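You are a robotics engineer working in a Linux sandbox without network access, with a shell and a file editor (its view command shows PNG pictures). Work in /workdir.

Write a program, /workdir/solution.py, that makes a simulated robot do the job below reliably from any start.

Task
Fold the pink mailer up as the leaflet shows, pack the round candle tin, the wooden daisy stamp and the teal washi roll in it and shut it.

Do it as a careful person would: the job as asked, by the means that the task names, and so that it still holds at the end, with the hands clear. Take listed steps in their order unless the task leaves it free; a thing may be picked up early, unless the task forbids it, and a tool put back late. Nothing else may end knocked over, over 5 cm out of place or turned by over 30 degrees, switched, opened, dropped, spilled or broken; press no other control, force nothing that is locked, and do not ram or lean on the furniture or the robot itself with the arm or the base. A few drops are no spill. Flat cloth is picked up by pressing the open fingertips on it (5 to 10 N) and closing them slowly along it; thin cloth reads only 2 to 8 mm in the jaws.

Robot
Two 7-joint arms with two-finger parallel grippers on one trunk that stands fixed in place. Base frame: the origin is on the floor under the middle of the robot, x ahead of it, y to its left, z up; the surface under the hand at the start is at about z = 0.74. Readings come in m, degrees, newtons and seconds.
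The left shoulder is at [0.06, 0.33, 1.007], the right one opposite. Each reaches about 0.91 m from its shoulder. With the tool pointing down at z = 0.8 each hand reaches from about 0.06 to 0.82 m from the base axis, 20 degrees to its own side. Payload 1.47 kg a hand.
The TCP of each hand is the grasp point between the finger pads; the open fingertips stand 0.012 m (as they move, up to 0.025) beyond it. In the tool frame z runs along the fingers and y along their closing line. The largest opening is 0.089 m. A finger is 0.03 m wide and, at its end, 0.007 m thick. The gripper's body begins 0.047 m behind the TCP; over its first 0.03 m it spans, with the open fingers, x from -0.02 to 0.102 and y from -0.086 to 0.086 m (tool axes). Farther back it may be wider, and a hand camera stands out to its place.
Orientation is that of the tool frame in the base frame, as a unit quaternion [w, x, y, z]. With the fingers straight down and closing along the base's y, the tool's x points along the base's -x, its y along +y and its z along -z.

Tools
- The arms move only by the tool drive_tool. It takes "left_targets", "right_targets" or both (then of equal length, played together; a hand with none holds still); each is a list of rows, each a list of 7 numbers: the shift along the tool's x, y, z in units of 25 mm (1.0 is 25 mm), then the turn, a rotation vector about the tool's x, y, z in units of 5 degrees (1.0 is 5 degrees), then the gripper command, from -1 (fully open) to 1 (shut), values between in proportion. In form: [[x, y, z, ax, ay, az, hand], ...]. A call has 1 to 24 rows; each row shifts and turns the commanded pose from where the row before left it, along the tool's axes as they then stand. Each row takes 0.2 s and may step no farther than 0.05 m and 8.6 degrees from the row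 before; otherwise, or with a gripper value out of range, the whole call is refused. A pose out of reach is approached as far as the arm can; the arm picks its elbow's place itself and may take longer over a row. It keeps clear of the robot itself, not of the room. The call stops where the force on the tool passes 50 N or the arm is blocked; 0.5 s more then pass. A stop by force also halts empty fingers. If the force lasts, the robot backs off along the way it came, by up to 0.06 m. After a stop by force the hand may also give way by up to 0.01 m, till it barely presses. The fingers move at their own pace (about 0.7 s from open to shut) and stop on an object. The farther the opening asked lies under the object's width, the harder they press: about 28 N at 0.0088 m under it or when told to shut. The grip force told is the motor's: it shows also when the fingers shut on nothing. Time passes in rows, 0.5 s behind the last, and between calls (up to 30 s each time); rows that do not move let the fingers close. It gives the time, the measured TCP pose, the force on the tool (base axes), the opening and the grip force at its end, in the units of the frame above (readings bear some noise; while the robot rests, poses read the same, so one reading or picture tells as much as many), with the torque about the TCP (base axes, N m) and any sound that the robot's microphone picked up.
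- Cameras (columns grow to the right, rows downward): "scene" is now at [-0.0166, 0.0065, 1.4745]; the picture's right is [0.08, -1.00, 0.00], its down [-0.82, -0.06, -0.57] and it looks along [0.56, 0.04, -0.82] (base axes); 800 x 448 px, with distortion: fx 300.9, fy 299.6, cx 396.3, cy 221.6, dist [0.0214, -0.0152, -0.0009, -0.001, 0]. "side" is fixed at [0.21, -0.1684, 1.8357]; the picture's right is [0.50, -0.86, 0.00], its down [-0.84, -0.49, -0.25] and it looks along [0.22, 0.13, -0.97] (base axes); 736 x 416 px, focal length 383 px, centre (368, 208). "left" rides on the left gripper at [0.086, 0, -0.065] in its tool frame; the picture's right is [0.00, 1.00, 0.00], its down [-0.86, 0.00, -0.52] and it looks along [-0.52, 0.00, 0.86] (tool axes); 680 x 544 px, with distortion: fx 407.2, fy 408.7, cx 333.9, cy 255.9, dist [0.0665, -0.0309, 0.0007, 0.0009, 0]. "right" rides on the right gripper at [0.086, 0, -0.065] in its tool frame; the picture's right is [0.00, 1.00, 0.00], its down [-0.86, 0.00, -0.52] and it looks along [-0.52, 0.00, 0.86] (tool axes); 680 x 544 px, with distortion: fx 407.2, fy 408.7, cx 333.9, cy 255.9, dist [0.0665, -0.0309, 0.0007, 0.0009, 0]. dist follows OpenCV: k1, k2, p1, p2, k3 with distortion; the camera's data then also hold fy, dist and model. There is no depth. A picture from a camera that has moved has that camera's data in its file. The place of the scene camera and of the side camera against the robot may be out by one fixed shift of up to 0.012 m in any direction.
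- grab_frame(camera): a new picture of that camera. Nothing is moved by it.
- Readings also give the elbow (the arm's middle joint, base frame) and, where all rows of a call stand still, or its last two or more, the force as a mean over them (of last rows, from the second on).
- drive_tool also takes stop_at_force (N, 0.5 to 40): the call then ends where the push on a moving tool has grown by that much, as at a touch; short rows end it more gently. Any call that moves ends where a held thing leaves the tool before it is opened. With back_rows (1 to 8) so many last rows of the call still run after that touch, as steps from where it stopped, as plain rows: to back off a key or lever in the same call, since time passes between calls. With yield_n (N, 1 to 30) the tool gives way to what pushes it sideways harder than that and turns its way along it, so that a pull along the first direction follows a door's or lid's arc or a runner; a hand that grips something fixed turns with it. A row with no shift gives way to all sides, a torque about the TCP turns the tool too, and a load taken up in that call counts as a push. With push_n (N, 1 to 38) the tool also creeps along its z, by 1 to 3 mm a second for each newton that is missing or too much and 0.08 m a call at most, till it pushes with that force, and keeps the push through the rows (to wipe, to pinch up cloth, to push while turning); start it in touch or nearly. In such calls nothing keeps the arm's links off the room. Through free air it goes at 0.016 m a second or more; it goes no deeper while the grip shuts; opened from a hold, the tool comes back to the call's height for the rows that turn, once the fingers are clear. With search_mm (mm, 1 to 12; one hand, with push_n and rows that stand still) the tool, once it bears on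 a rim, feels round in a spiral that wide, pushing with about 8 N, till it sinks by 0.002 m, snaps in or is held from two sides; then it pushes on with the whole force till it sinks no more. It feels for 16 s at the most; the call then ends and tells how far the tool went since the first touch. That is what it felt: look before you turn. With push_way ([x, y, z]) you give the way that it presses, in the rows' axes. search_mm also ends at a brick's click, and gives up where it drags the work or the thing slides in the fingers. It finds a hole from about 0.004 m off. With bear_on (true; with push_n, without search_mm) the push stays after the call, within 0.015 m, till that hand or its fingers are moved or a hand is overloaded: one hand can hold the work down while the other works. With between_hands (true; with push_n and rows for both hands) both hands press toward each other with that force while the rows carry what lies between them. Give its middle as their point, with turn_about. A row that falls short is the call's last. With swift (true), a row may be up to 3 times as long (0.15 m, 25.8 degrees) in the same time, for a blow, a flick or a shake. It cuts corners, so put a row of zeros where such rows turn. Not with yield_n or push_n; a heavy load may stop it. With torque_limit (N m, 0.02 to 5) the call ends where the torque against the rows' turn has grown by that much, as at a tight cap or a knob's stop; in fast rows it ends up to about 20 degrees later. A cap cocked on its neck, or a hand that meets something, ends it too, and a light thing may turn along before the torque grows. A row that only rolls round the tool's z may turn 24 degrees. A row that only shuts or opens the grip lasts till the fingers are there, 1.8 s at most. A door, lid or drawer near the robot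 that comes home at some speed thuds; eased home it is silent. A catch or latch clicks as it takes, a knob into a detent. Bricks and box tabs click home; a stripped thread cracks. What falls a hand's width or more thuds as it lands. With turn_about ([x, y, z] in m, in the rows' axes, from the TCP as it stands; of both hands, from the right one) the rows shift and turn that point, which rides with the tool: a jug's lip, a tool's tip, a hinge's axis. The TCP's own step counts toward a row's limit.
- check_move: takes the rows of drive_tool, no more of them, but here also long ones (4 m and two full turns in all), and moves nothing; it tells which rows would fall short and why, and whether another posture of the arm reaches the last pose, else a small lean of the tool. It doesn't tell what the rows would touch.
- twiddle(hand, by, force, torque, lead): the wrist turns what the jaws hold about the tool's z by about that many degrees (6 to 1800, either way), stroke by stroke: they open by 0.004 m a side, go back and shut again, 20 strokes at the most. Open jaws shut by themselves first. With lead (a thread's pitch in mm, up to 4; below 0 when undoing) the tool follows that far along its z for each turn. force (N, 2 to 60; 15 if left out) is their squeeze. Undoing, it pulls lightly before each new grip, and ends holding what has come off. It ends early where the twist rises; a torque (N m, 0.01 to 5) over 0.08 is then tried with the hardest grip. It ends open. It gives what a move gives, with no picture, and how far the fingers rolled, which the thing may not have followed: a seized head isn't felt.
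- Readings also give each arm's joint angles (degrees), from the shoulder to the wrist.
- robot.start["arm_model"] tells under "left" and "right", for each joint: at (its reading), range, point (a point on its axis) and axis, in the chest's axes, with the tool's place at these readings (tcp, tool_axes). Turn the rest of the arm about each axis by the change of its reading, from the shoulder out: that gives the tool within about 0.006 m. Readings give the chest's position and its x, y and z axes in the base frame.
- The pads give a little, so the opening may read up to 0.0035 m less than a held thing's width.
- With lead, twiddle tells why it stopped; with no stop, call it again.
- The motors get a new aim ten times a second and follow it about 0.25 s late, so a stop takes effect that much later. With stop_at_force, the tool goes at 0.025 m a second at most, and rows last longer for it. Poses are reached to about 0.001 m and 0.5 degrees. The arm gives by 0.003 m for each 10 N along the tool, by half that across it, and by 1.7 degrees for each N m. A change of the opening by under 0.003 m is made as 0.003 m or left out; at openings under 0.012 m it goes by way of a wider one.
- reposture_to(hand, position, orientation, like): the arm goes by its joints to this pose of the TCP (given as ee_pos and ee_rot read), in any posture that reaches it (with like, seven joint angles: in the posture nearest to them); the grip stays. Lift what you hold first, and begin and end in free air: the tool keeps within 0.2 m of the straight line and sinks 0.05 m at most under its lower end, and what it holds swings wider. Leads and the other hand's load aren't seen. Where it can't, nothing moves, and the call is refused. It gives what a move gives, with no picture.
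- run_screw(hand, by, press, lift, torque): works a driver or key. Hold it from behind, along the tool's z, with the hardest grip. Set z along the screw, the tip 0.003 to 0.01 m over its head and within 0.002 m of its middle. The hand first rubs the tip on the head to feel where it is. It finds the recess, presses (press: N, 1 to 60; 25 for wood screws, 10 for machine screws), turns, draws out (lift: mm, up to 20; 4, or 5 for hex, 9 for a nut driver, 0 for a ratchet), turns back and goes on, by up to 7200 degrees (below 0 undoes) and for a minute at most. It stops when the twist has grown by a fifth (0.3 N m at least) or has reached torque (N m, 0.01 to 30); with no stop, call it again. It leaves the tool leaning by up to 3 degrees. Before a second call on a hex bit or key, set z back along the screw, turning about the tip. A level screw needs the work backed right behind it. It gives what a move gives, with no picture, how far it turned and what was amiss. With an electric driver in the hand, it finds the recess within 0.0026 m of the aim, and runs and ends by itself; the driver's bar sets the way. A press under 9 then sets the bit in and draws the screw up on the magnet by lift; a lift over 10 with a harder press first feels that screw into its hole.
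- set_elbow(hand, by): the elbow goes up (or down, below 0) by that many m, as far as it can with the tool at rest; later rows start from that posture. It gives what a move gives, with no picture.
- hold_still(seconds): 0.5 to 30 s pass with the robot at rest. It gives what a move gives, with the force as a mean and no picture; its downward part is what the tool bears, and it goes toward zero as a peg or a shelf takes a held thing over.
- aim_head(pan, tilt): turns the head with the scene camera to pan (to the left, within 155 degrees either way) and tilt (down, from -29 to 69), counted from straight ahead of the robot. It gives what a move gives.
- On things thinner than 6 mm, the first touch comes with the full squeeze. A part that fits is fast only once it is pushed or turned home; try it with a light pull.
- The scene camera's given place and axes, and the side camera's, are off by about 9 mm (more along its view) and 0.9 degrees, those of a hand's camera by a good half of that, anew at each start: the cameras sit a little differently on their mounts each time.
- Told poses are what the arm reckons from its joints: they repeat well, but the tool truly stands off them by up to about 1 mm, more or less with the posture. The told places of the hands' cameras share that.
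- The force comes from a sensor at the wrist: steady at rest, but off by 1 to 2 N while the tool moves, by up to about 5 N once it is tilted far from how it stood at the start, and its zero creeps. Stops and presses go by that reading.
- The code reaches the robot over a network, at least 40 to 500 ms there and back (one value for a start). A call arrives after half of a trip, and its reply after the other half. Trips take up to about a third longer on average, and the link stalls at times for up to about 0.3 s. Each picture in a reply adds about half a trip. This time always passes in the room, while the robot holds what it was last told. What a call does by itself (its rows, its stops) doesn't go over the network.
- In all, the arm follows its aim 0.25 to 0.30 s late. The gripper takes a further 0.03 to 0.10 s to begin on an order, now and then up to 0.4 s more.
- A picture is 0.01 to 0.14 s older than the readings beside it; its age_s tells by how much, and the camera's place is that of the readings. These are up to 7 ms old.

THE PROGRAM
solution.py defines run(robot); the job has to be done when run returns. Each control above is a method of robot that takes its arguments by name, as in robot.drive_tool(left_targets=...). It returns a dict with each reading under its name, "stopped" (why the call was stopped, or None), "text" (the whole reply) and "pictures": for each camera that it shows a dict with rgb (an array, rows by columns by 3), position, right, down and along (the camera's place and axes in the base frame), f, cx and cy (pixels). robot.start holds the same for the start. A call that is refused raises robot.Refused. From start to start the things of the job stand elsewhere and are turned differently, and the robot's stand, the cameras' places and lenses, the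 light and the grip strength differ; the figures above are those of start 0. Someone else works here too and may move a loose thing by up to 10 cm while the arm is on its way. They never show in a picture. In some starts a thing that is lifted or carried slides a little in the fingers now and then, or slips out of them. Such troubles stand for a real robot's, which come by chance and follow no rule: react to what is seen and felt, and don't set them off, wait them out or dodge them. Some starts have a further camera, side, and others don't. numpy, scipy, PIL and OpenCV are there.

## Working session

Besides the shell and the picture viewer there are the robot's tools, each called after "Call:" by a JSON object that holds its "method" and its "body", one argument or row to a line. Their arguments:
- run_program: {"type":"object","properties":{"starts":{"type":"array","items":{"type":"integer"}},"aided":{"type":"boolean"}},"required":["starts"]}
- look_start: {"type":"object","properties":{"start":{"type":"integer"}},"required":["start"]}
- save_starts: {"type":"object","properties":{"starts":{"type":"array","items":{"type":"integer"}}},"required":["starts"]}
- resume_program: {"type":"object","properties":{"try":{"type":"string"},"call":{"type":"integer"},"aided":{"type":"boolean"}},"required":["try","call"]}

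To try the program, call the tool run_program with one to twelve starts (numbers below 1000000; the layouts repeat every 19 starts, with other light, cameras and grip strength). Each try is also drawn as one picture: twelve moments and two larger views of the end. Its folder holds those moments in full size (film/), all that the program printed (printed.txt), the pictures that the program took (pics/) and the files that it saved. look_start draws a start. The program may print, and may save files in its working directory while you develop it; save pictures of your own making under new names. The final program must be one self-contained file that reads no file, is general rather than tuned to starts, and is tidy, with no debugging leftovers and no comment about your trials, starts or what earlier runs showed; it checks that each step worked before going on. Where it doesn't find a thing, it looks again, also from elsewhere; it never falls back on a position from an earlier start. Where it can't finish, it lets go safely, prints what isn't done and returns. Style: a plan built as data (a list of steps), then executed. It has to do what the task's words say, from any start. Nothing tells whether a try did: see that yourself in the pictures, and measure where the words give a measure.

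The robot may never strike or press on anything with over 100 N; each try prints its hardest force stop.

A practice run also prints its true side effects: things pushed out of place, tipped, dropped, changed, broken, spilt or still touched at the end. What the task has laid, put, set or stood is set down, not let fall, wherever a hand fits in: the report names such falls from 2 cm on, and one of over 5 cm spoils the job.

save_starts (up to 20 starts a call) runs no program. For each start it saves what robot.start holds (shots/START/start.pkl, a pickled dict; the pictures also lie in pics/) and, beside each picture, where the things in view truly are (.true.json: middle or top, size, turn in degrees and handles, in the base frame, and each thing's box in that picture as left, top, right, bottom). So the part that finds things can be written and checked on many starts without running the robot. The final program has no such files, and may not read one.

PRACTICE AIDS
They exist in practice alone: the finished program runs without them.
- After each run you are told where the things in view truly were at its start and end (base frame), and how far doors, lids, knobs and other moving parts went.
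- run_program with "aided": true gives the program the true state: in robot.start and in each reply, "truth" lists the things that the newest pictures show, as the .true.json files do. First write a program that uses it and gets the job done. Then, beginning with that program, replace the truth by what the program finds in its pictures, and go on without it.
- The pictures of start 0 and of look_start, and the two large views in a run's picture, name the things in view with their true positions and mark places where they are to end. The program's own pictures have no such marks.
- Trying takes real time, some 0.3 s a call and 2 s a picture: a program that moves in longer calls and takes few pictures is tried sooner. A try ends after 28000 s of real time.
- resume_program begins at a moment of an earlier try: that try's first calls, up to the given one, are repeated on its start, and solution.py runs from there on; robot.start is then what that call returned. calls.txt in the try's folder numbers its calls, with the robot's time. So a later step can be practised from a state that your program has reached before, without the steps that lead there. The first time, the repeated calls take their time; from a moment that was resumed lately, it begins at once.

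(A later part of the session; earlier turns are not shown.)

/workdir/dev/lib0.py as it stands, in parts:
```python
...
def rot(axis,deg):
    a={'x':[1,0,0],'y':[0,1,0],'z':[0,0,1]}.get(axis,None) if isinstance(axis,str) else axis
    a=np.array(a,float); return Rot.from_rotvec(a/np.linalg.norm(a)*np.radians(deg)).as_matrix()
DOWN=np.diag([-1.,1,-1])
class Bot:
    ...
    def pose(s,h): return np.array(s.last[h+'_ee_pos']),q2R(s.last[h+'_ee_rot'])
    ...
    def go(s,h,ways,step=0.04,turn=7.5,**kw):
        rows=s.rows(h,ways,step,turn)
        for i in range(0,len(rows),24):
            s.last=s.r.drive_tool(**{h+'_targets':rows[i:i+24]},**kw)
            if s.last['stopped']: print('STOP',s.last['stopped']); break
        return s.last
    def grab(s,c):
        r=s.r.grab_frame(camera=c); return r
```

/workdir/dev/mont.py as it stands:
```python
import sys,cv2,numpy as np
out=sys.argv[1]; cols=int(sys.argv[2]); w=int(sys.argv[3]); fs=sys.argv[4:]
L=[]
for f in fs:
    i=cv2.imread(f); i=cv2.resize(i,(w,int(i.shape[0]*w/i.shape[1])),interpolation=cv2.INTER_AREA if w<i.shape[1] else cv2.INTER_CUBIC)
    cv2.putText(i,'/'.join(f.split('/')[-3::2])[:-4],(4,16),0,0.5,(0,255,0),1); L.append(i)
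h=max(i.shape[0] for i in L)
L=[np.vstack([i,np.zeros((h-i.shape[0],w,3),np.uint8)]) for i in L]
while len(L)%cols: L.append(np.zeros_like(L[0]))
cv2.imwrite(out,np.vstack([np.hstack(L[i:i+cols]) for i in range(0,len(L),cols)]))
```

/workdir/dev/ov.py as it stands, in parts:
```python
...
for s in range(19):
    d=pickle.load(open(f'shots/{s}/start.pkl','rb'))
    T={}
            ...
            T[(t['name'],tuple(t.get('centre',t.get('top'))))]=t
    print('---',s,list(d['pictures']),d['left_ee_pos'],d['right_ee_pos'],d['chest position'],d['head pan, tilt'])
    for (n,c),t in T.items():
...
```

View /workdir/v/a.png

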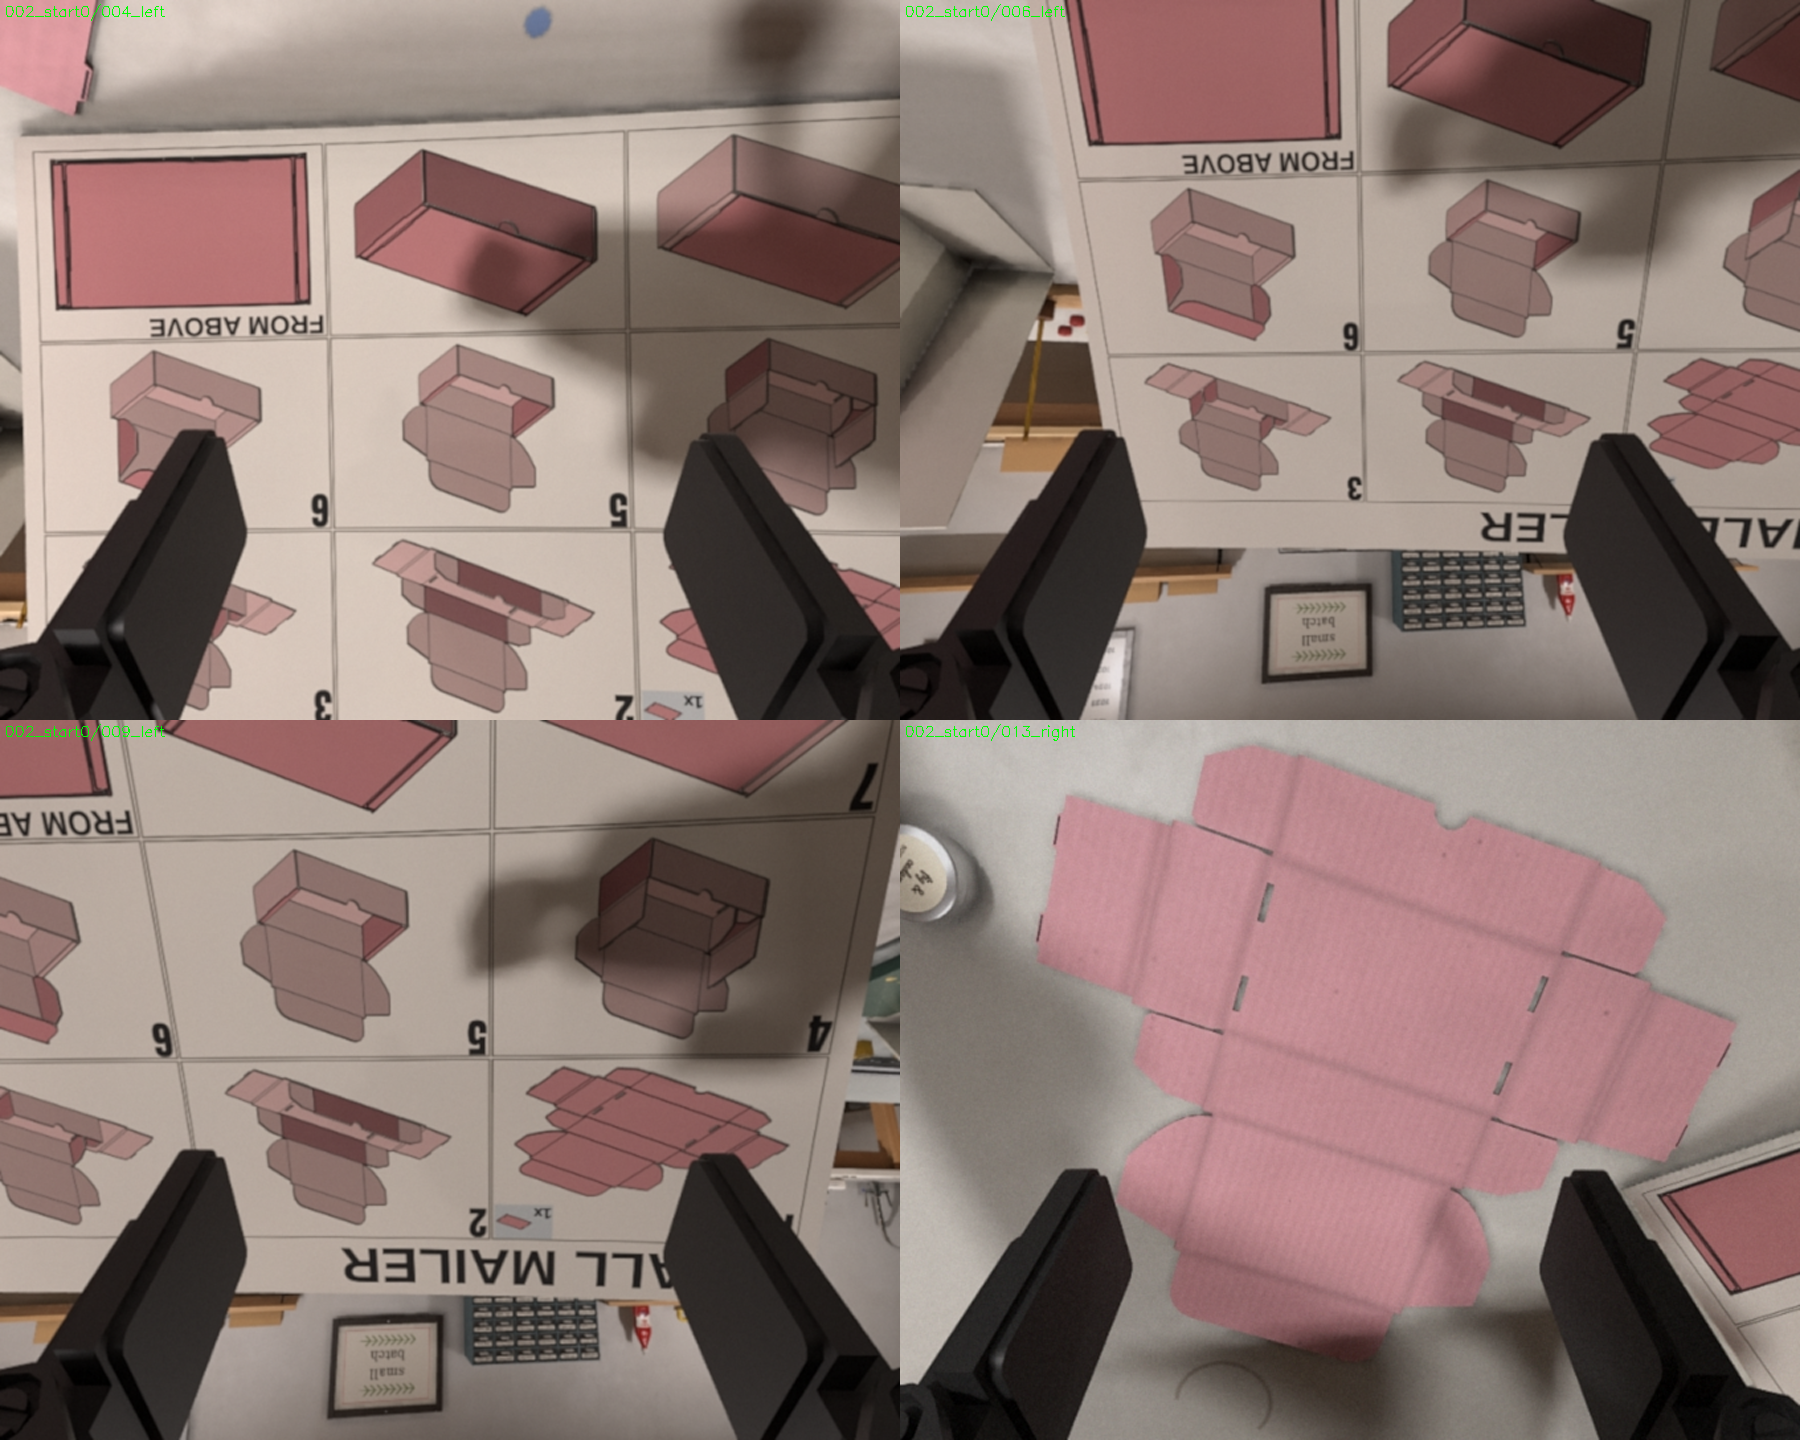

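View /workdir/v/b.png

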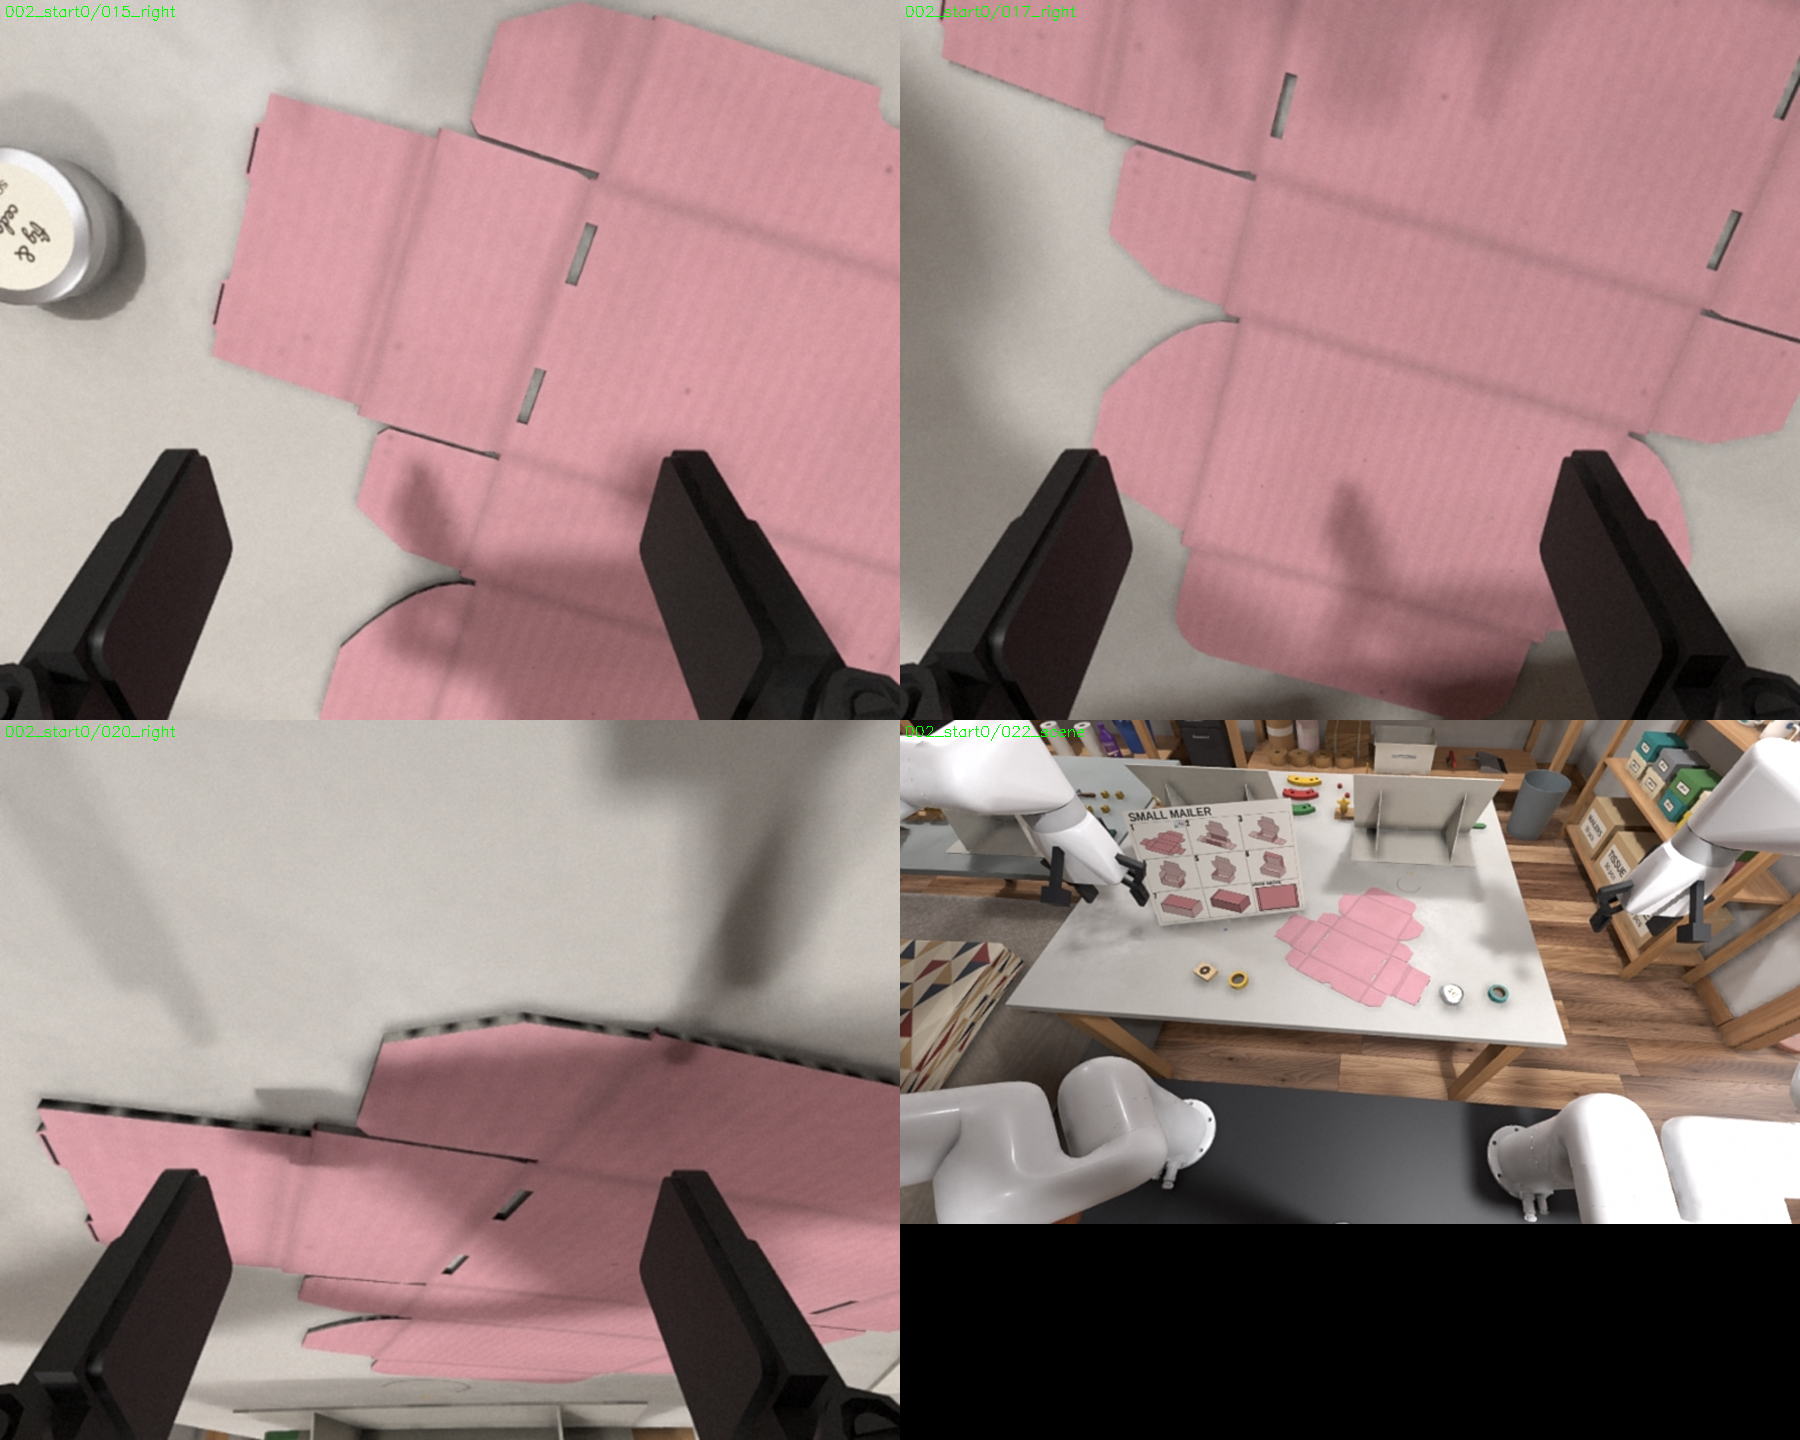

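```bash
cd /workdir; cat > dev/cam.py <<'E'
import json,cv2,numpy as np
def load(path):
    c=json.load(open(path[:-4]+'.json')); c['rgb']=cv2.imread(path)[:,:,::-1].copy(); return c
def project(c,P):
    P=np.asarray(P,float); d=P-np.array(c['position'])
    x=d@np.array(c['right']); y=d@np.array(c['down']); z=d@np.array(c['along'])
    x=x/z;y=y/z
    k1,k2,p1,p2,k3=c.get('dist',[0]*5); r2=x*x+y*y; f=1+k1*r2+k2*r2*r2+k3*r2**3
    xd=x*f+2*p1*x*y+p2*(r2+2*x*x); yd=y*f+p1*(r2+2*y*y)+2*p2*x*y
    return np.stack([c['cx']+c['f']*xd,c['cy']+c.get('fy',c['f'])*yd],-1)
def rect(c,o,ex,ey,xr,yr,res):
    xs=np.arange(xr[0],xr[1],res); ys=np.arange(yr[1],yr[0],-res)
    X,Y=np.meshgrid(xs,ys); P=np.array(o)+X[...,None]*np.array(ex)+Y[...,None]*np.array(ey)
    uv=project(c,P).astype(np.float32)
    return cv2.remap(c['rgb'],uv[...,0],uv[...,1],cv2.INTER_CUBIC)
E
cat > dev/r1.py <<'E'
import sys; sys.path.insert(0,'dev')
from cam import *
a=np.radians(-117); ex=[np.cos(a),np.sin(a),0]; ey=[-np.sin(a),np.cos(a),0]
c=load('runs/002_start0/pics/013_right.png')
res=0.0003
im=rect(c,[0.528,0.032,0.743],ex,ey,(-0.24,0.24),(-0.13,0.29),res)[:,:,::-1].copy()
for x in np.arange(-0.24,0.241,0.02):
    u=int((x+0.24)/res); cv2.line(im,(u,0),(u,im.shape[0]),(255,255,0),1) if 0 else None
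    for y in np.arange(-0.12,0.29,0.02):
        v=int((0.29-y)/res); cv2.drawMarker(im,(u,v),(255,0,0),0,5)
    cv2.putText(im,'%d'%round(x*1000),(u-12,12),0,0.45,(0,0,0))
for y in np.arange(-0.12,0.29,0.02): cv2.putText(im,'%d'%round(y*1000),(2,int((0.29-y)/res)),0,0.45,(0,0,0))
cv2.imwrite('v/a.png',im)
E
python3 dev/r1.py; python3 - <<'E'
import json,glob,numpy as np
# pool the labelled panel positions of all starts in the mailer frame
from collections import defaultdict
D=defaultdict(list)
for s in range(19):
    T={}
    for f in glob.glob(f'/workdir/shots/{s}/pics/*.true.json'):
        for t in json.load(open(f))['things']: T[t['name']]=t
    m=T['pink mailer']; a=np.radians(m['yaw']); R=np.array([[np.cos(a),np.sin(a),0],[-np.sin(a),np.cos(a),0],[0,0,1]])
    for n,t in T.items():
        if 'moves' in t:
            D[n].append(np.r_[R@(np.array(t['centre'])-m['centre']),R@(np.array(t['pivot'])-m['centre']),R@(np.array(t.get('handles',[t['centre']])[0])-m['centre'])])
    if 'leaflet' in T: print(s,T['leaflet']['centre'],T['leaflet']['yaw'])
    print(s,[n for n in T if 'pink' not in n])
for n,v in D.items(): print(n,len(v),np.round(np.mean(v,0)*1000,1))
E
```

```text
0 ['round candle tin', 'wooden daisy stamp', 'washi roll']
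1 ['round candle tin', 'wooden daisy stamp', 'washi roll']
2 ['round candle tin', 'wooden daisy stamp', 'washi roll']
3 ['round candle tin', 'wooden daisy stamp', 'washi roll']
4 ['round candle tin', 'wooden daisy stamp', 'washi roll']
5 ['round candle tin', 'wooden daisy stamp', 'washi roll']
6 ['round candle tin', 'wooden daisy stamp', 'washi roll']
7 ['round candle tin', 'wooden daisy stamp', 'washi roll']
8 ['round candle tin', 'wooden daisy stamp', 'washi roll']
9 ['round candle tin', 'wooden daisy stamp', 'washi roll']
10 ['round candle tin', 'wooden daisy stamp', 'washi roll']
11 ['round candle tin', 'wooden daisy stamp', 'washi roll']
12 ['round candle tin', 'wooden daisy stamp', 'washi roll']
13 ['round candle tin', 'wooden daisy stamp', 'washi roll']
14 ['round candle tin', 'wooden daisy stamp', 'washi roll']
15 ['round candle tin', 'wooden daisy stamp', 'washi roll']
16 ['round candle tin', 'wooden daisy stamp', 'washi roll']
17 ['round candle tin', 'wooden daisy stamp', 'washi roll']
18 ['round candle tin', 'wooden daisy stamp', 'washi roll']
pink mailer front wall 16 [  0.1 -85.2   0.    0.2 -56.6   0.    0.1 -85.2   0. ]
pink mailer left front ear 17 [-119.7  -84.4    0.   -94.8  -86.4    0.  -139.3  -80.5    0. ]
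pink mailer left outer wall 16 [-127.5   -0.2    0.   -98.4   -0.2    0.  -127.5   -0.2    0. ]
pink mailer left wall top 16 [-1.598e+02 -2.000e-01  0.000e+00 -1.563e+02 -1.000e-01  0.000e+00
 -1.598e+02 -2.000e-01  0.000e+00]
pink mailer right front ear 15 [119.7 -84.    0.   94.9 -86.3   0.  139.4 -80.3   0. ]
pink mailer left inner wall 15 [-1.917e+02 -1.000e-01  0.000e+00 -1.632e+02 -2.000e-01  0.000e+00
 -2.125e+02 -3.000e-01  0.000e+00]
pink mailer back wall 11 [ 0.  85.5  0.  -0.2 56.4  0.   0.  85.5  0. ]
pink mailer right outer wall 16 [127.4   0.    0.   98.3  -0.    0.  127.4   0.    0. ]
pink mailer left back ear 11 [-120.    84.1    0.   -95.1   86.1    0.  -139.5   79.9    0. ]
pink mailer right wall top 15 [1.598e+02 0.000e+00 0.000e+00 1.563e+02 1.000e-01 0.000e+00 1.598e+02
 0.000e+00 0.000e+00]
pink mailer right inner wall 14 [1.916e+02 1.000e-01 0.000e+00 1.632e+02 2.000e-01 0.000e+00 2.124e+02
 0.000e+00 0.000e+00]
pink mailer right back ear 9 [119.9  84.3   0.   94.8  86.4   0.  139.6  80.3   0. ]
pink mailer left lid wing 6 [-107.9  170.4    0.   -86.6  168.1    0.  -127.6  182.     0. ]
pink mailer tuck flap 4 [-1.000e-01  2.496e+02  0.000e+00 -1.000e-01  2.240e+02  0.000e+00
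 -4.000e-01  2.670e+02  0.000e+00]
pink mailer lid 6 [-1.000e-01  1.691e+02  0.000e+00 -2.000e-01  1.144e+02  0.000e+00
 -1.000e-01  1.691e+02  0.000e+00]
pink mailer right lid wing 6 [108.3 170.3   0.   87.  167.9   0.  128.  182.2   0. ]
```

View /workdir/v/a.png

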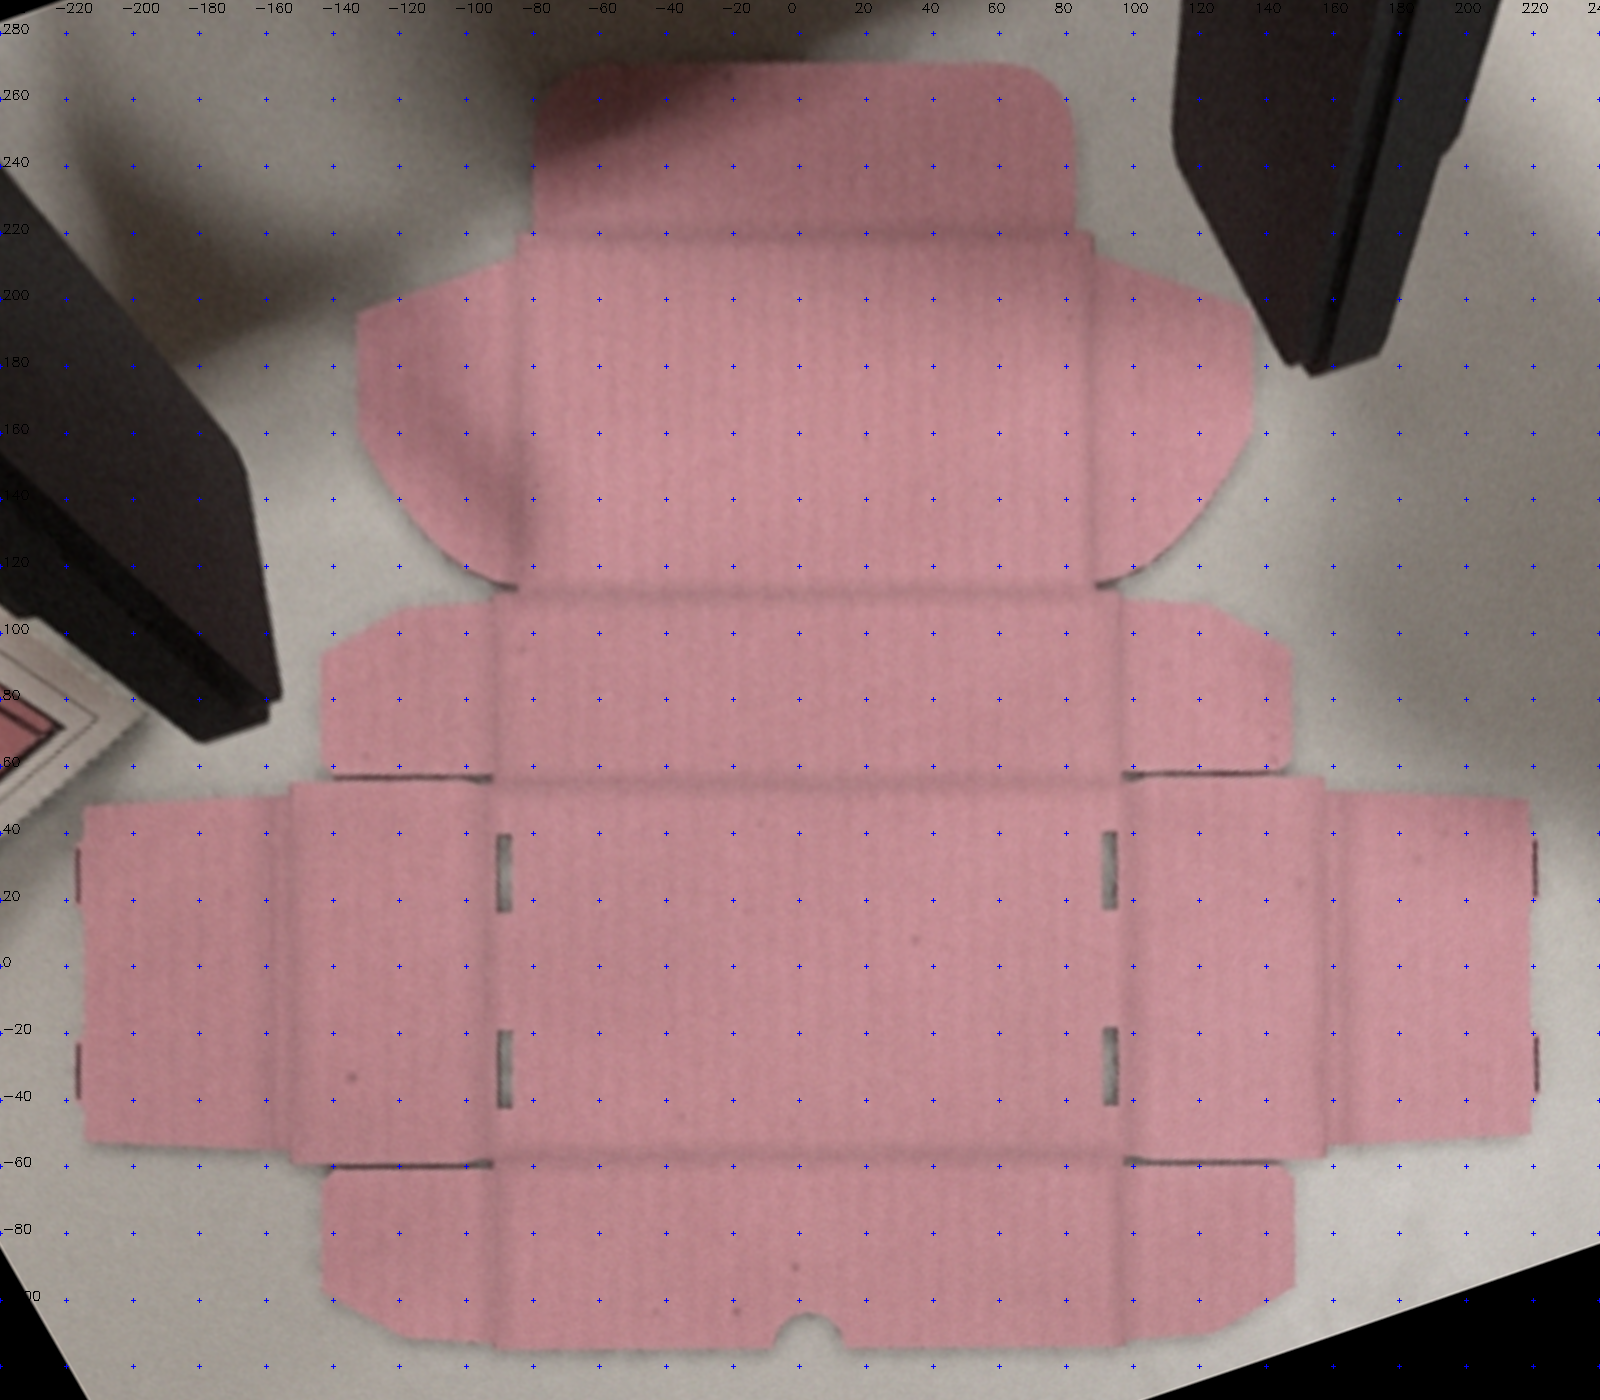

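```bash
cd /workdir; python3 - <<'E'
import json
for l in open('runs/002_start0/printed.txt'):
    if l.startswith('[{'): print([t['name'].replace('pink mailer','') for t in json.loads(l)])
E
cat > dev/r2.py <<'E'
import sys,pickle; sys.path.insert(0,'dev')
from cam import *
L=[]
for s in range(19):
    d=pickle.load(open(f'shots/{s}/start.pkl','rb'))
    c=d['pictures']['scene']
    res=0.0032
    im=rect(c,[0,0,0.742],[0,-1,0],[1,0,0],(-0.75,0.65),(0.25,1.15),res)[:,:,::-1].copy()
    for x in np.arange(0.3,1.15,0.1):
        for y in np.arange(-0.6,0.75,0.1):
            cv2.circle(im,(int((0.75-y)/res),int((1.15-x)/res)),2 if abs(y)<0.01 or abs(x-0.5)<0.01 else 1,(255,0,0),-1)
    cv2.putText(im,str(s),(4,20),0,0.7,(0,255,0),2)
    L.append(im)
L.append(np.zeros_like(L[0]))
cv2.imwrite('v/a.png',np.vstack([np.hstack(L[i:i+4]) for i in range(0,20,4)]))
E
python3 dev/r2.py
```

```text
['', 'round candle tin', ' inside', 'wooden daisy stamp', 'washi roll', ' front wall', ' left front ear', ' left outer wall', ' left wall top', ' right front ear', 'washi roll', ' left inner wall', ' back wall', ' right outer wall', ' left back ear', ' right wall top']
['', 'round candle tin', ' inside', 'wooden daisy stamp', 'washi roll', ' back wall', ' right outer wall', ' right back ear', ' front wall', ' right wall top', ' lid', ' right front ear', ' left outer wall', ' left back ear', ' right lid wing', ' right inner wall']
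['', 'round candle tin', ' inside', 'wooden daisy stamp', 'washi roll', 'washi roll', 'leaflet', ' left front ear', ' right inner wall', ' left inner wall']
['', 'round candle tin', ' inside', 'wooden daisy stamp', 'washi roll', 'washi roll', 'leaflet', ' left front ear', ' right inner wall', ' left inner wall']
```

View /workdir/v/a.png

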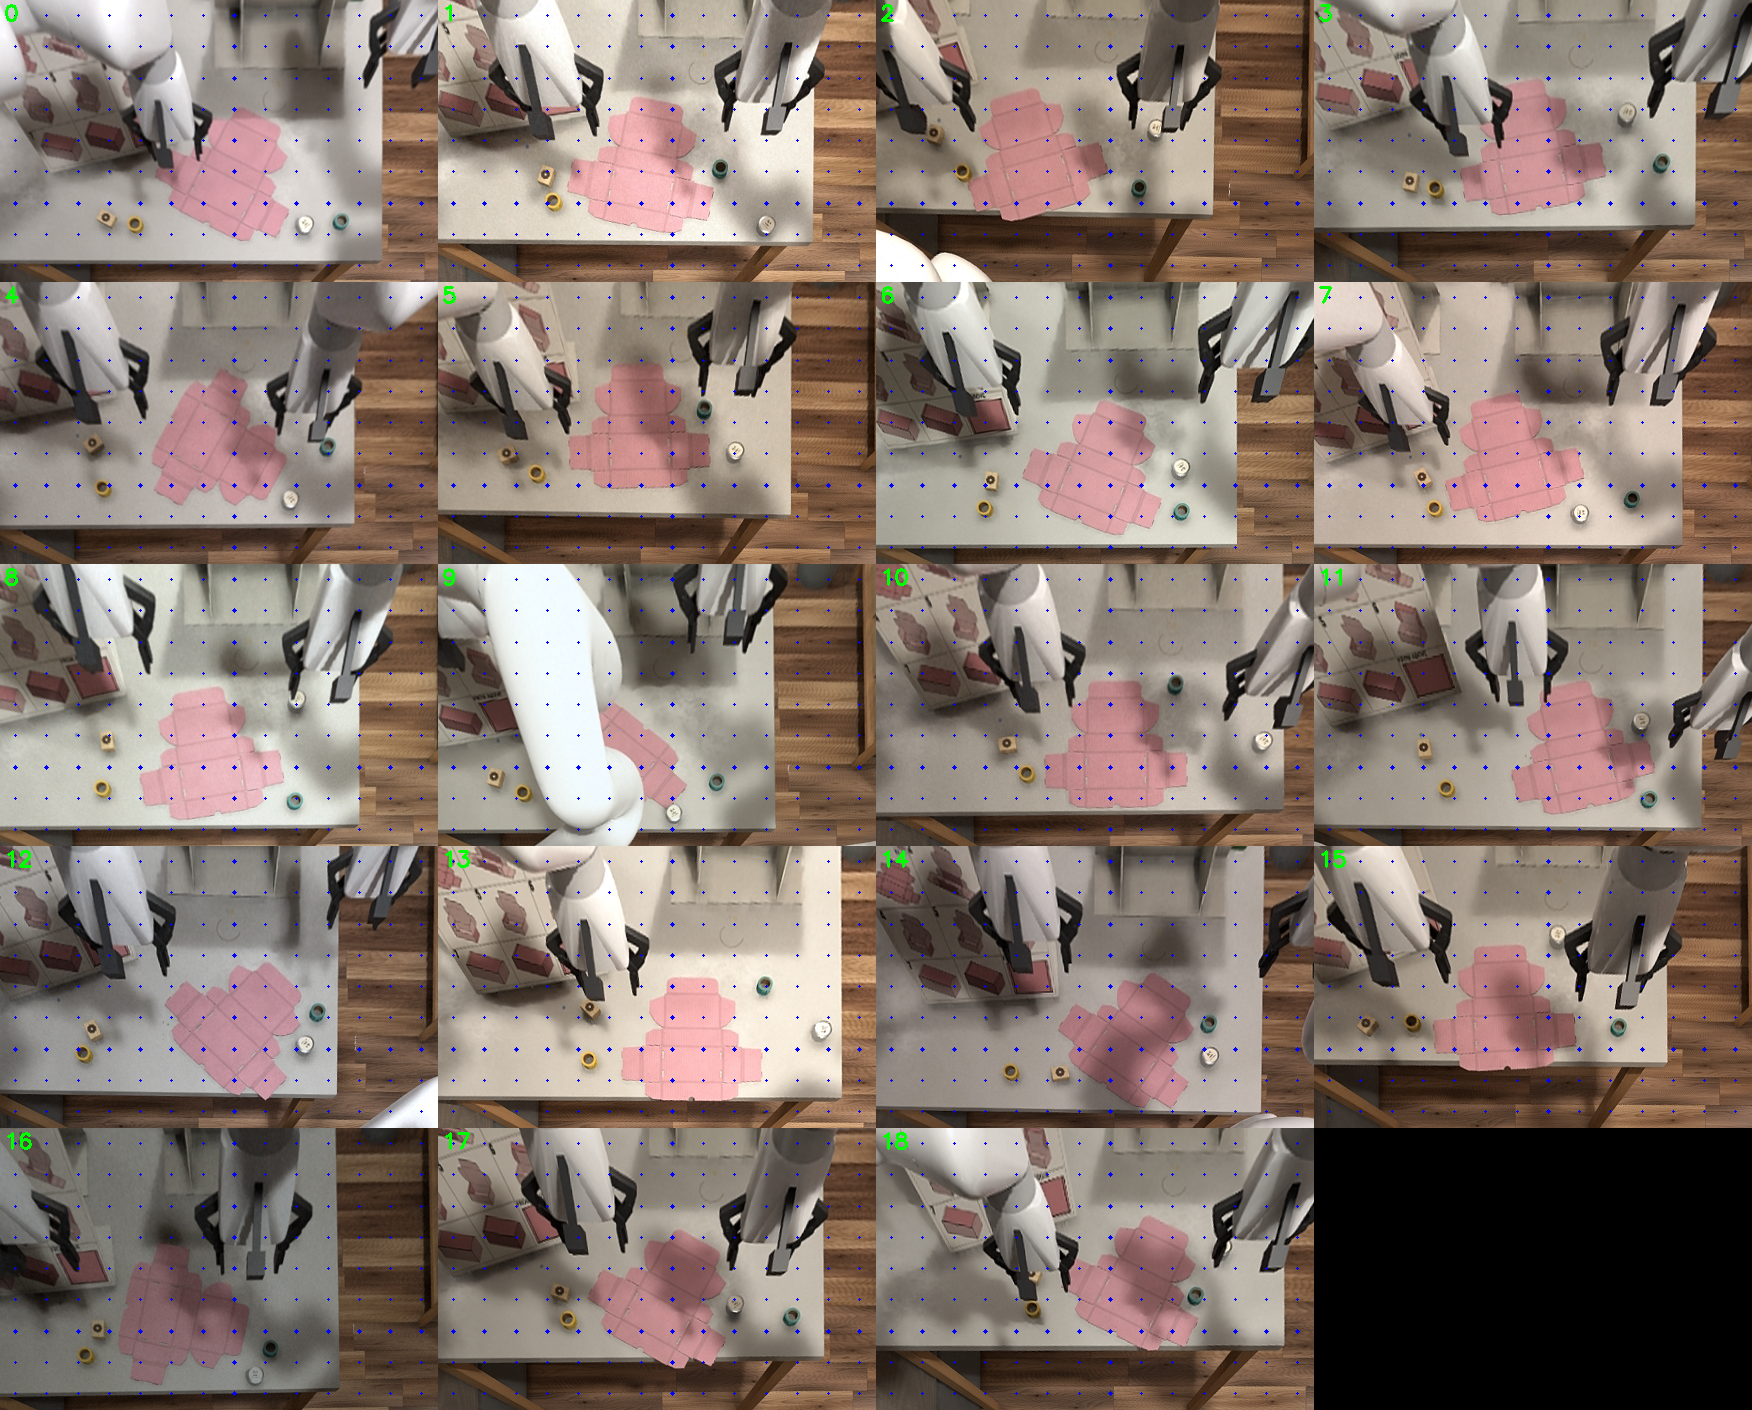

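```bash
cd /workdir; cat dev/lib0.py > solution.py; cat >> solution.py <<'E'
def run(robot):
    b=Bot(robot)
    def touch(h,xy,R,g,z0,label):
        b.go(h,[([*xy,z0+0.02],R,g)]); b.go(h,[([*xy,z0],R,g)]*3)
        f0=np.array(b.last[h+'_wrist_force'])
        r=b.go(h,[([*xy,z0-0.03],R,g)],step=0.002,stop_at_force=2.0)
        r=b.last=robot.hold_still(seconds=0.5)
        p,Rm=b.pose(h)
        print(label,g,'gap',r[h+'_finger_gap'],'z',p[2],'F',np.round(np.array(r[h+'_wrist_force'])-f0,1),'down in tool',np.round(Rm.T@[0,0,-1],3))
        b.go(h,[([*xy,z0+0.02],R,g)])
    h='right'; xy=(0.47,-0.31)
    b.go(h,[([*xy,0.85],DOWN,1)])
    for g in (1,0.8,0.5,0,-0.5,-1): touch(h,xy,DOWN,g,0.775,'down')
    for a in (-10,-20,-30,-45,-60,10,20,30): touch(h,xy,rot('y',a)@DOWN,1,0.778,f'y{a}')
    xy=(0.47,-0.28)
    for a in (10,20,30,45,55): touch(h,xy,rot('x',a)@DOWN,1,0.775,f'x{a}')
    b.go(h,[([*xy,0.85],DOWN,1)])
    b.grab('right')
    touch(h,(0.484,-0.06),DOWN,1,0.778,'base')
    b.grab('right')
    b.go(h,[([0.5,-0.12,0.85],rot('z',90)@rot('y',0)@DOWN,1)])
    b.go('left',[([0.5,0.06,0.88],rot('z',-90)@rot('y',-50)@DOWN,1)])
    b.grab('left')
    b.go(h,[([0.5,-0.05,0.85],rot('z',0)@rot('y',0)@DOWN,1)])
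    b.grab('left')
    b.go(h,[([0.5,-0.05,0.85],rot('z',90)@rot('y',0)@DOWN,1)])
    b.grab('left')
    b.go(h,[([0.5,-0.05,0.85],rot('z',90)@rot('y',0)@DOWN,-1)]*4)
    b.grab('left')
E
```

```text
(no output)
```

Call:
{"method": "run_program", "body": {
  "starts": [10]
}}

```text
start 10: the program ran to its end; ended at 163 s after 113 calls; force stops 1, the hardest at 52 N; side effects: none; picture: runs/003_start10/film.png
truly, at the start (base frame, m): pink mailer middle [0.484, -0.014, 0.741], turned -90.0 degrees; round candle tin middle [0.559, -0.463, 0.751], turned 125.0 degrees; pink mailer inside top [0.488, -0.014, 0.743], turned -90.0 degrees; wooden daisy stamp middle [0.558, 0.318, 0.749], turned 98.0 degrees; washi roll middle [0.74, -0.199, 0.748], turned 161.0 degrees; pink mailer left outer wall middle [0.483, 0.114, 0.741], turned to -0.0 degrees (shut 90.0, open 0.0); pink mailer left wall top middle [0.483, 0.146, 0.741], turned to 0.0 degrees (shut 90.0, open 0.0); pink mailer left front ear middle [0.399, 0.106, 0.741], turned to -0.0 degrees (shut 90.0, open 0.0); pink mailer left inner wall middle [0.483, 0.178, 0.741], turned to 0.0 degrees (shut 90.0, open 0.0); pink mailer right inner wall middle [0.485, -0.205, 0.741], turned to 0.0 degrees (shut 90.0, open 0.0); washi roll middle [0.47, 0.26, 0.748], turned 0.0 degrees; pink mailer left back ear middle [0.567, 0.106, 0.741], turned to 0.0 degrees (shut 90.0, open 0.0); pink mailer right wall top middle [0.484, -0.174, 0.741], turned to 0.0 degrees (shut 90.0, open 0.0); pink mailer right front ear middle [0.4, -0.134, 0.741], turned to -0.0 degrees (shut 90.0, open 0.0); pink mailer front wall middle [0.399, -0.014, 0.741], turned to 0.0 degrees (shut 90.0, open 0.0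); pink mailer right outer wall middle [0.484, -0.141, 0.741], turned to -0.0 degrees (shut 90.0, open 0.0)
truly, at the end (base frame, m): pink mailer middle [0.484, -0.014, 0.742], turned -90.0 degrees; round candle tin middle [0.559, -0.463, 0.751], turned 125.0 degrees; pink mailer inside top [0.488, -0.014, 0.743], turned -90.0 degrees; wooden daisy stamp middle [0.558, 0.318, 0.749], turned 98.0 degrees; washi roll middle [0.74, -0.199, 0.748], turned 161.0 degrees; pink mailer back wall middle [0.57, -0.013, 0.741], turned to -0.0 degrees (shut 90.0, open 0.0); pink mailer right outer wall middle [0.484, -0.141, 0.742], turned to 0.0 degrees (shut 90.0, open 0.0); pink mailer right back ear middle [0.569, -0.133, 0.742], turned to 0.0 degrees (shut 90.0, open 0.0); pink mailer front wall middle [0.399, -0.014, 0.742], turned to 0.0 degrees (shut 90.0, open 0.0); pink mailer right wall top middle [0.485, -0.173, 0.742], turned to -0.0 degrees (shut 90.0, open 0.0); pink mailer right front ear middle [0.4, -0.134, 0.742], turned to 0.0 degrees (shut 90.0, open 0.0); pink mailer left outer wall middle [0.483, 0.114, 0.742], turned to 0.0 degrees (shut 90.0, open 0.0); pink mailer left wall top middle [0.483, 0.146, 0.742], turned to -0.0 degrees (shut 90.0, open 0.0); pink mailer right inner wall middle [0.485, -0.205, 0.742], turned to -0.0 degrees (shut 90.0, open 0.0); pink mailer lid middle [0.653, -0.013, 0.741], turned to 0.0 degrees (shut 90.0, open 0.0); pink mailer left back ear middle [0.568, 0.107, 0.742], turned to 0.0 degrees (shut 90.0, open 0.0)
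truly, parts that move: pink mailer left outer wall turns from 90 (shut) to 0 (open) degrees: -0 at the start, -0 to -0 on the way, 0 at the end; pink mailer left wall top turns from 90 (shut) to 0 (open) degrees: 0 at the start, 0 to 0 on the way, -0 at the end; pink mailer left front ear turns from 90 (shut) to 0 (open) degrees: -0 at the start, -0 to -0 on the way, -0 at the end; pink mailer left inner wall turns from 90 (shut) to 0 (open) degrees: 0 at the start, 0 to 0 on the way, 0 at the end; pink mailer right inner wall turns from 90 (shut) to 0 (open) degrees: 0 at the start, 0 to 0 on the way, -0 at the end; pink mailer left back ear turns from 90 (shut) to 0 (open) degrees: 0 at the start, 0 to 0 on the way, 0 at the end; pink mailer right wall top turns from 90 (shut) to 0 (open) degrees: 0 at the start, 0 to 0 on the way, -0 at the end; pink mailer right front ear turns from 90 (shut) to 0 (open) degrees: -0 at the start, -0 to -0 on the way, 0 at the end
from after the stop); the commanded pose is now the measured one
STOP stopped in row 2 (right hand): the force on the tool changed by as much as was asked; the commanded pose now lies on the row's line, as far along as the tool got
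y-60 1 gap 0.0 z 0.7904 F [-0.2  0.1  0.3] down in tool [0.865 0.002 0.501]
STOP stopped in row 8 (right hand): the force on the tool changed by as much as was asked; the commanded pose now lies on the row's line, as far along as the tool got
y10 1 gap 0.0 z 0.7665 F [0.  0.  0.1] down in tool [-0.171  0.004  0.985]
STOP stopped in row 7 (right hand): the force on the tool changed by as much as was asked; the commanded pose now lies on the row's line, as far along as the tool got
y20 1 gap 0.0 z 0.7681 F [-0.1  0.1  0.1] down in tool [-0.345  0.004  0.939]
STOP stopped in row 7 (right hand): the force on the tool changed by as much as was asked; the commanded pose now lies on the row's line, as far along as the tool got
y30 1 gap 0.0 z 0.7685 F [-0.2 -0.1 -0.1] down in tool [-0.502  0.002  0.865]
STOP stopped in row 7 (right hand): the force on the tool changed by as much as was asked; the commanded pose now lies on the row's line, as far along as the tool got
x10 1 gap 0.0 z 0.7647 F [0.2 0.1 0. ] down in tool [ 0.002 -0.171  0.985]
STOP stopped in row 7 (right hand): the force on the tool changed by as much as was asked; the commanded pose now lies on the row's line, as far along as the tool got
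x20 1 gap 0.0 z 0.7644 F [ 0.  -0.2  0.4] down in tool [ 0.    -0.339  0.941]
STOP stopped in row 8 (right hand): the force on the tool changed by as much as was asked; the commanded pose now lies on the row's line, as far along as the tool got
x30 1 gap 0.0 z 0.7636 F [-0.1 -0.1 -0.1] down in tool [-0.001 -0.502  0.865]
STOP stopped in row 9 (right hand): the force on the tool changed by as much as was asked; the commanded pose now lies on the row's line, as far along as the tool got
x45 1 gap 0.0 z 0.7611 F [0.1 0.2 0.2] down in tool [ 0.    -0.706  0.708]
STOP stopped in row 10 (right hand): the force on the tool changed by as much as was asked; the commanded pose now lies on the row's line, as far along as the tool got
x55 1 gap 0.0 z 0.7605 F [0.  0.  0.1] down in tool [ 0.    -0.819  0.573]
STOP stopped in row 8 (right hand): the force on the tool changed by as much as was asked; the commanded pose now lies on the row's line, as far along as the tool got
base 1 gap 0.0 z 0.7673 F [-0.3  0.2  0.2] down in tool [0.002 0.004 1.   ]
```

```bash
cd /workdir; grep -v 'force on the tool changed' runs/003_start10/printed.txt; P=runs/003_start10/pics; ls $P | grep png; python3 dev/mont.py v/a.png 2 800 $(ls $P/*left.png | tail -4)
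```

```text
down 1 gap 0.0 z 0.7644 F [ 0.1 -0.1  0.3] down in tool [0.002 0.002 1.   ]
down 0.8 gap 0.0101 z 0.7651 F [ 0.  -0.1  0.4] down in tool [ 0.002 -0.006  1.   ]
down 0.5 gap 0.0221 z 0.7653 F [ 0.2 -0.3  0.6] down in tool [ 0.002 -0.006  1.   ]
down 0 gap 0.0441 z 0.7639 F [-0.3  0.3 -0.1] down in tool [ 0.002 -0.006  1.   ]
down -0.5 gap 0.0668 z 0.7595 F [0.3 0.1 0.8] down in tool [ 0.004 -0.004  1.   ]
down -1 gap 0.0888 z 0.7527 F [0.  0.1 0.3] down in tool [ 0.002 -0.002  1.   ]
y-10 1 gap 0.0 z 0.7665 F [-0.3 -0.1  0.1] down in tool [ 0.171 -0.004  0.985]
y-20 1 gap 0.0 z 0.7679 F [-0.2  0.2  0.3] down in tool [0.339 0.002 0.941]
y-30 1 gap 0.0 z 0.7688 F [-0.3 -0.1  0.2] down in tool [0.499 0.004 0.867]
y-45 1 gap 0.0 z 0.768 F [-0.1 -0.2  0.3] down in tool [ 0.707 -0.001  0.707]
STOP stopped in row 2 (right hand): the force on the tool passed its limit at 52 N (the readings are from after the stop); the commanded pose is now the measured one
y-60 1 gap 0.0 z 0.7904 F [-0.2  0.1  0.3] down in tool [0.865 0.002 0.501]
y10 1 gap 0.0 z 0.7665 F [0.  0.  0.1] down in tool [-0.171  0.004  0.985]
y20 1 gap 0.0 z 0.7681 F [-0.1  0.1  0.1] down in tool [-0.345  0.004  0.939]
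y30 1 gap 0.0 z 0.7685 F [-0.2 -0.1 -0.1] down in tool [-0.502  0.002  0.865]
x10 1 gap 0.0 z 0.7647 F [0.2 0.1 0. ] down in tool [ 0.002 -0.171  0.985]
x20 1 gap 0.0 z 0.7644 F [ 0.  -0.2  0.4] down in tool [ 0.    -0.339  0.941]
x30 1 gap 0.0 z 0.7636 F [-0.1 -0.1 -0.1] down in tool [-0.001 -0.502  0.865]
x45 1 gap 0.0 z 0.7611 F [0.1 0.2 0.2] down in tool [ 0.    -0.706  0.708]
x55 1 gap 0.0 z 0.7605 F [0.  0.  0.1] down in tool [ 0.    -0.819  0.573]
base 1 gap 0.0 z 0.7673 F [-0.3  0.2  0.2] down in tool [0.002 0.004 1.   ]
000_left.png
000_right.png
000_scene.png
000_side.png
119_right.png
126_right.png
130_left.png
132_left.png
135_left.png
137_left.png
```

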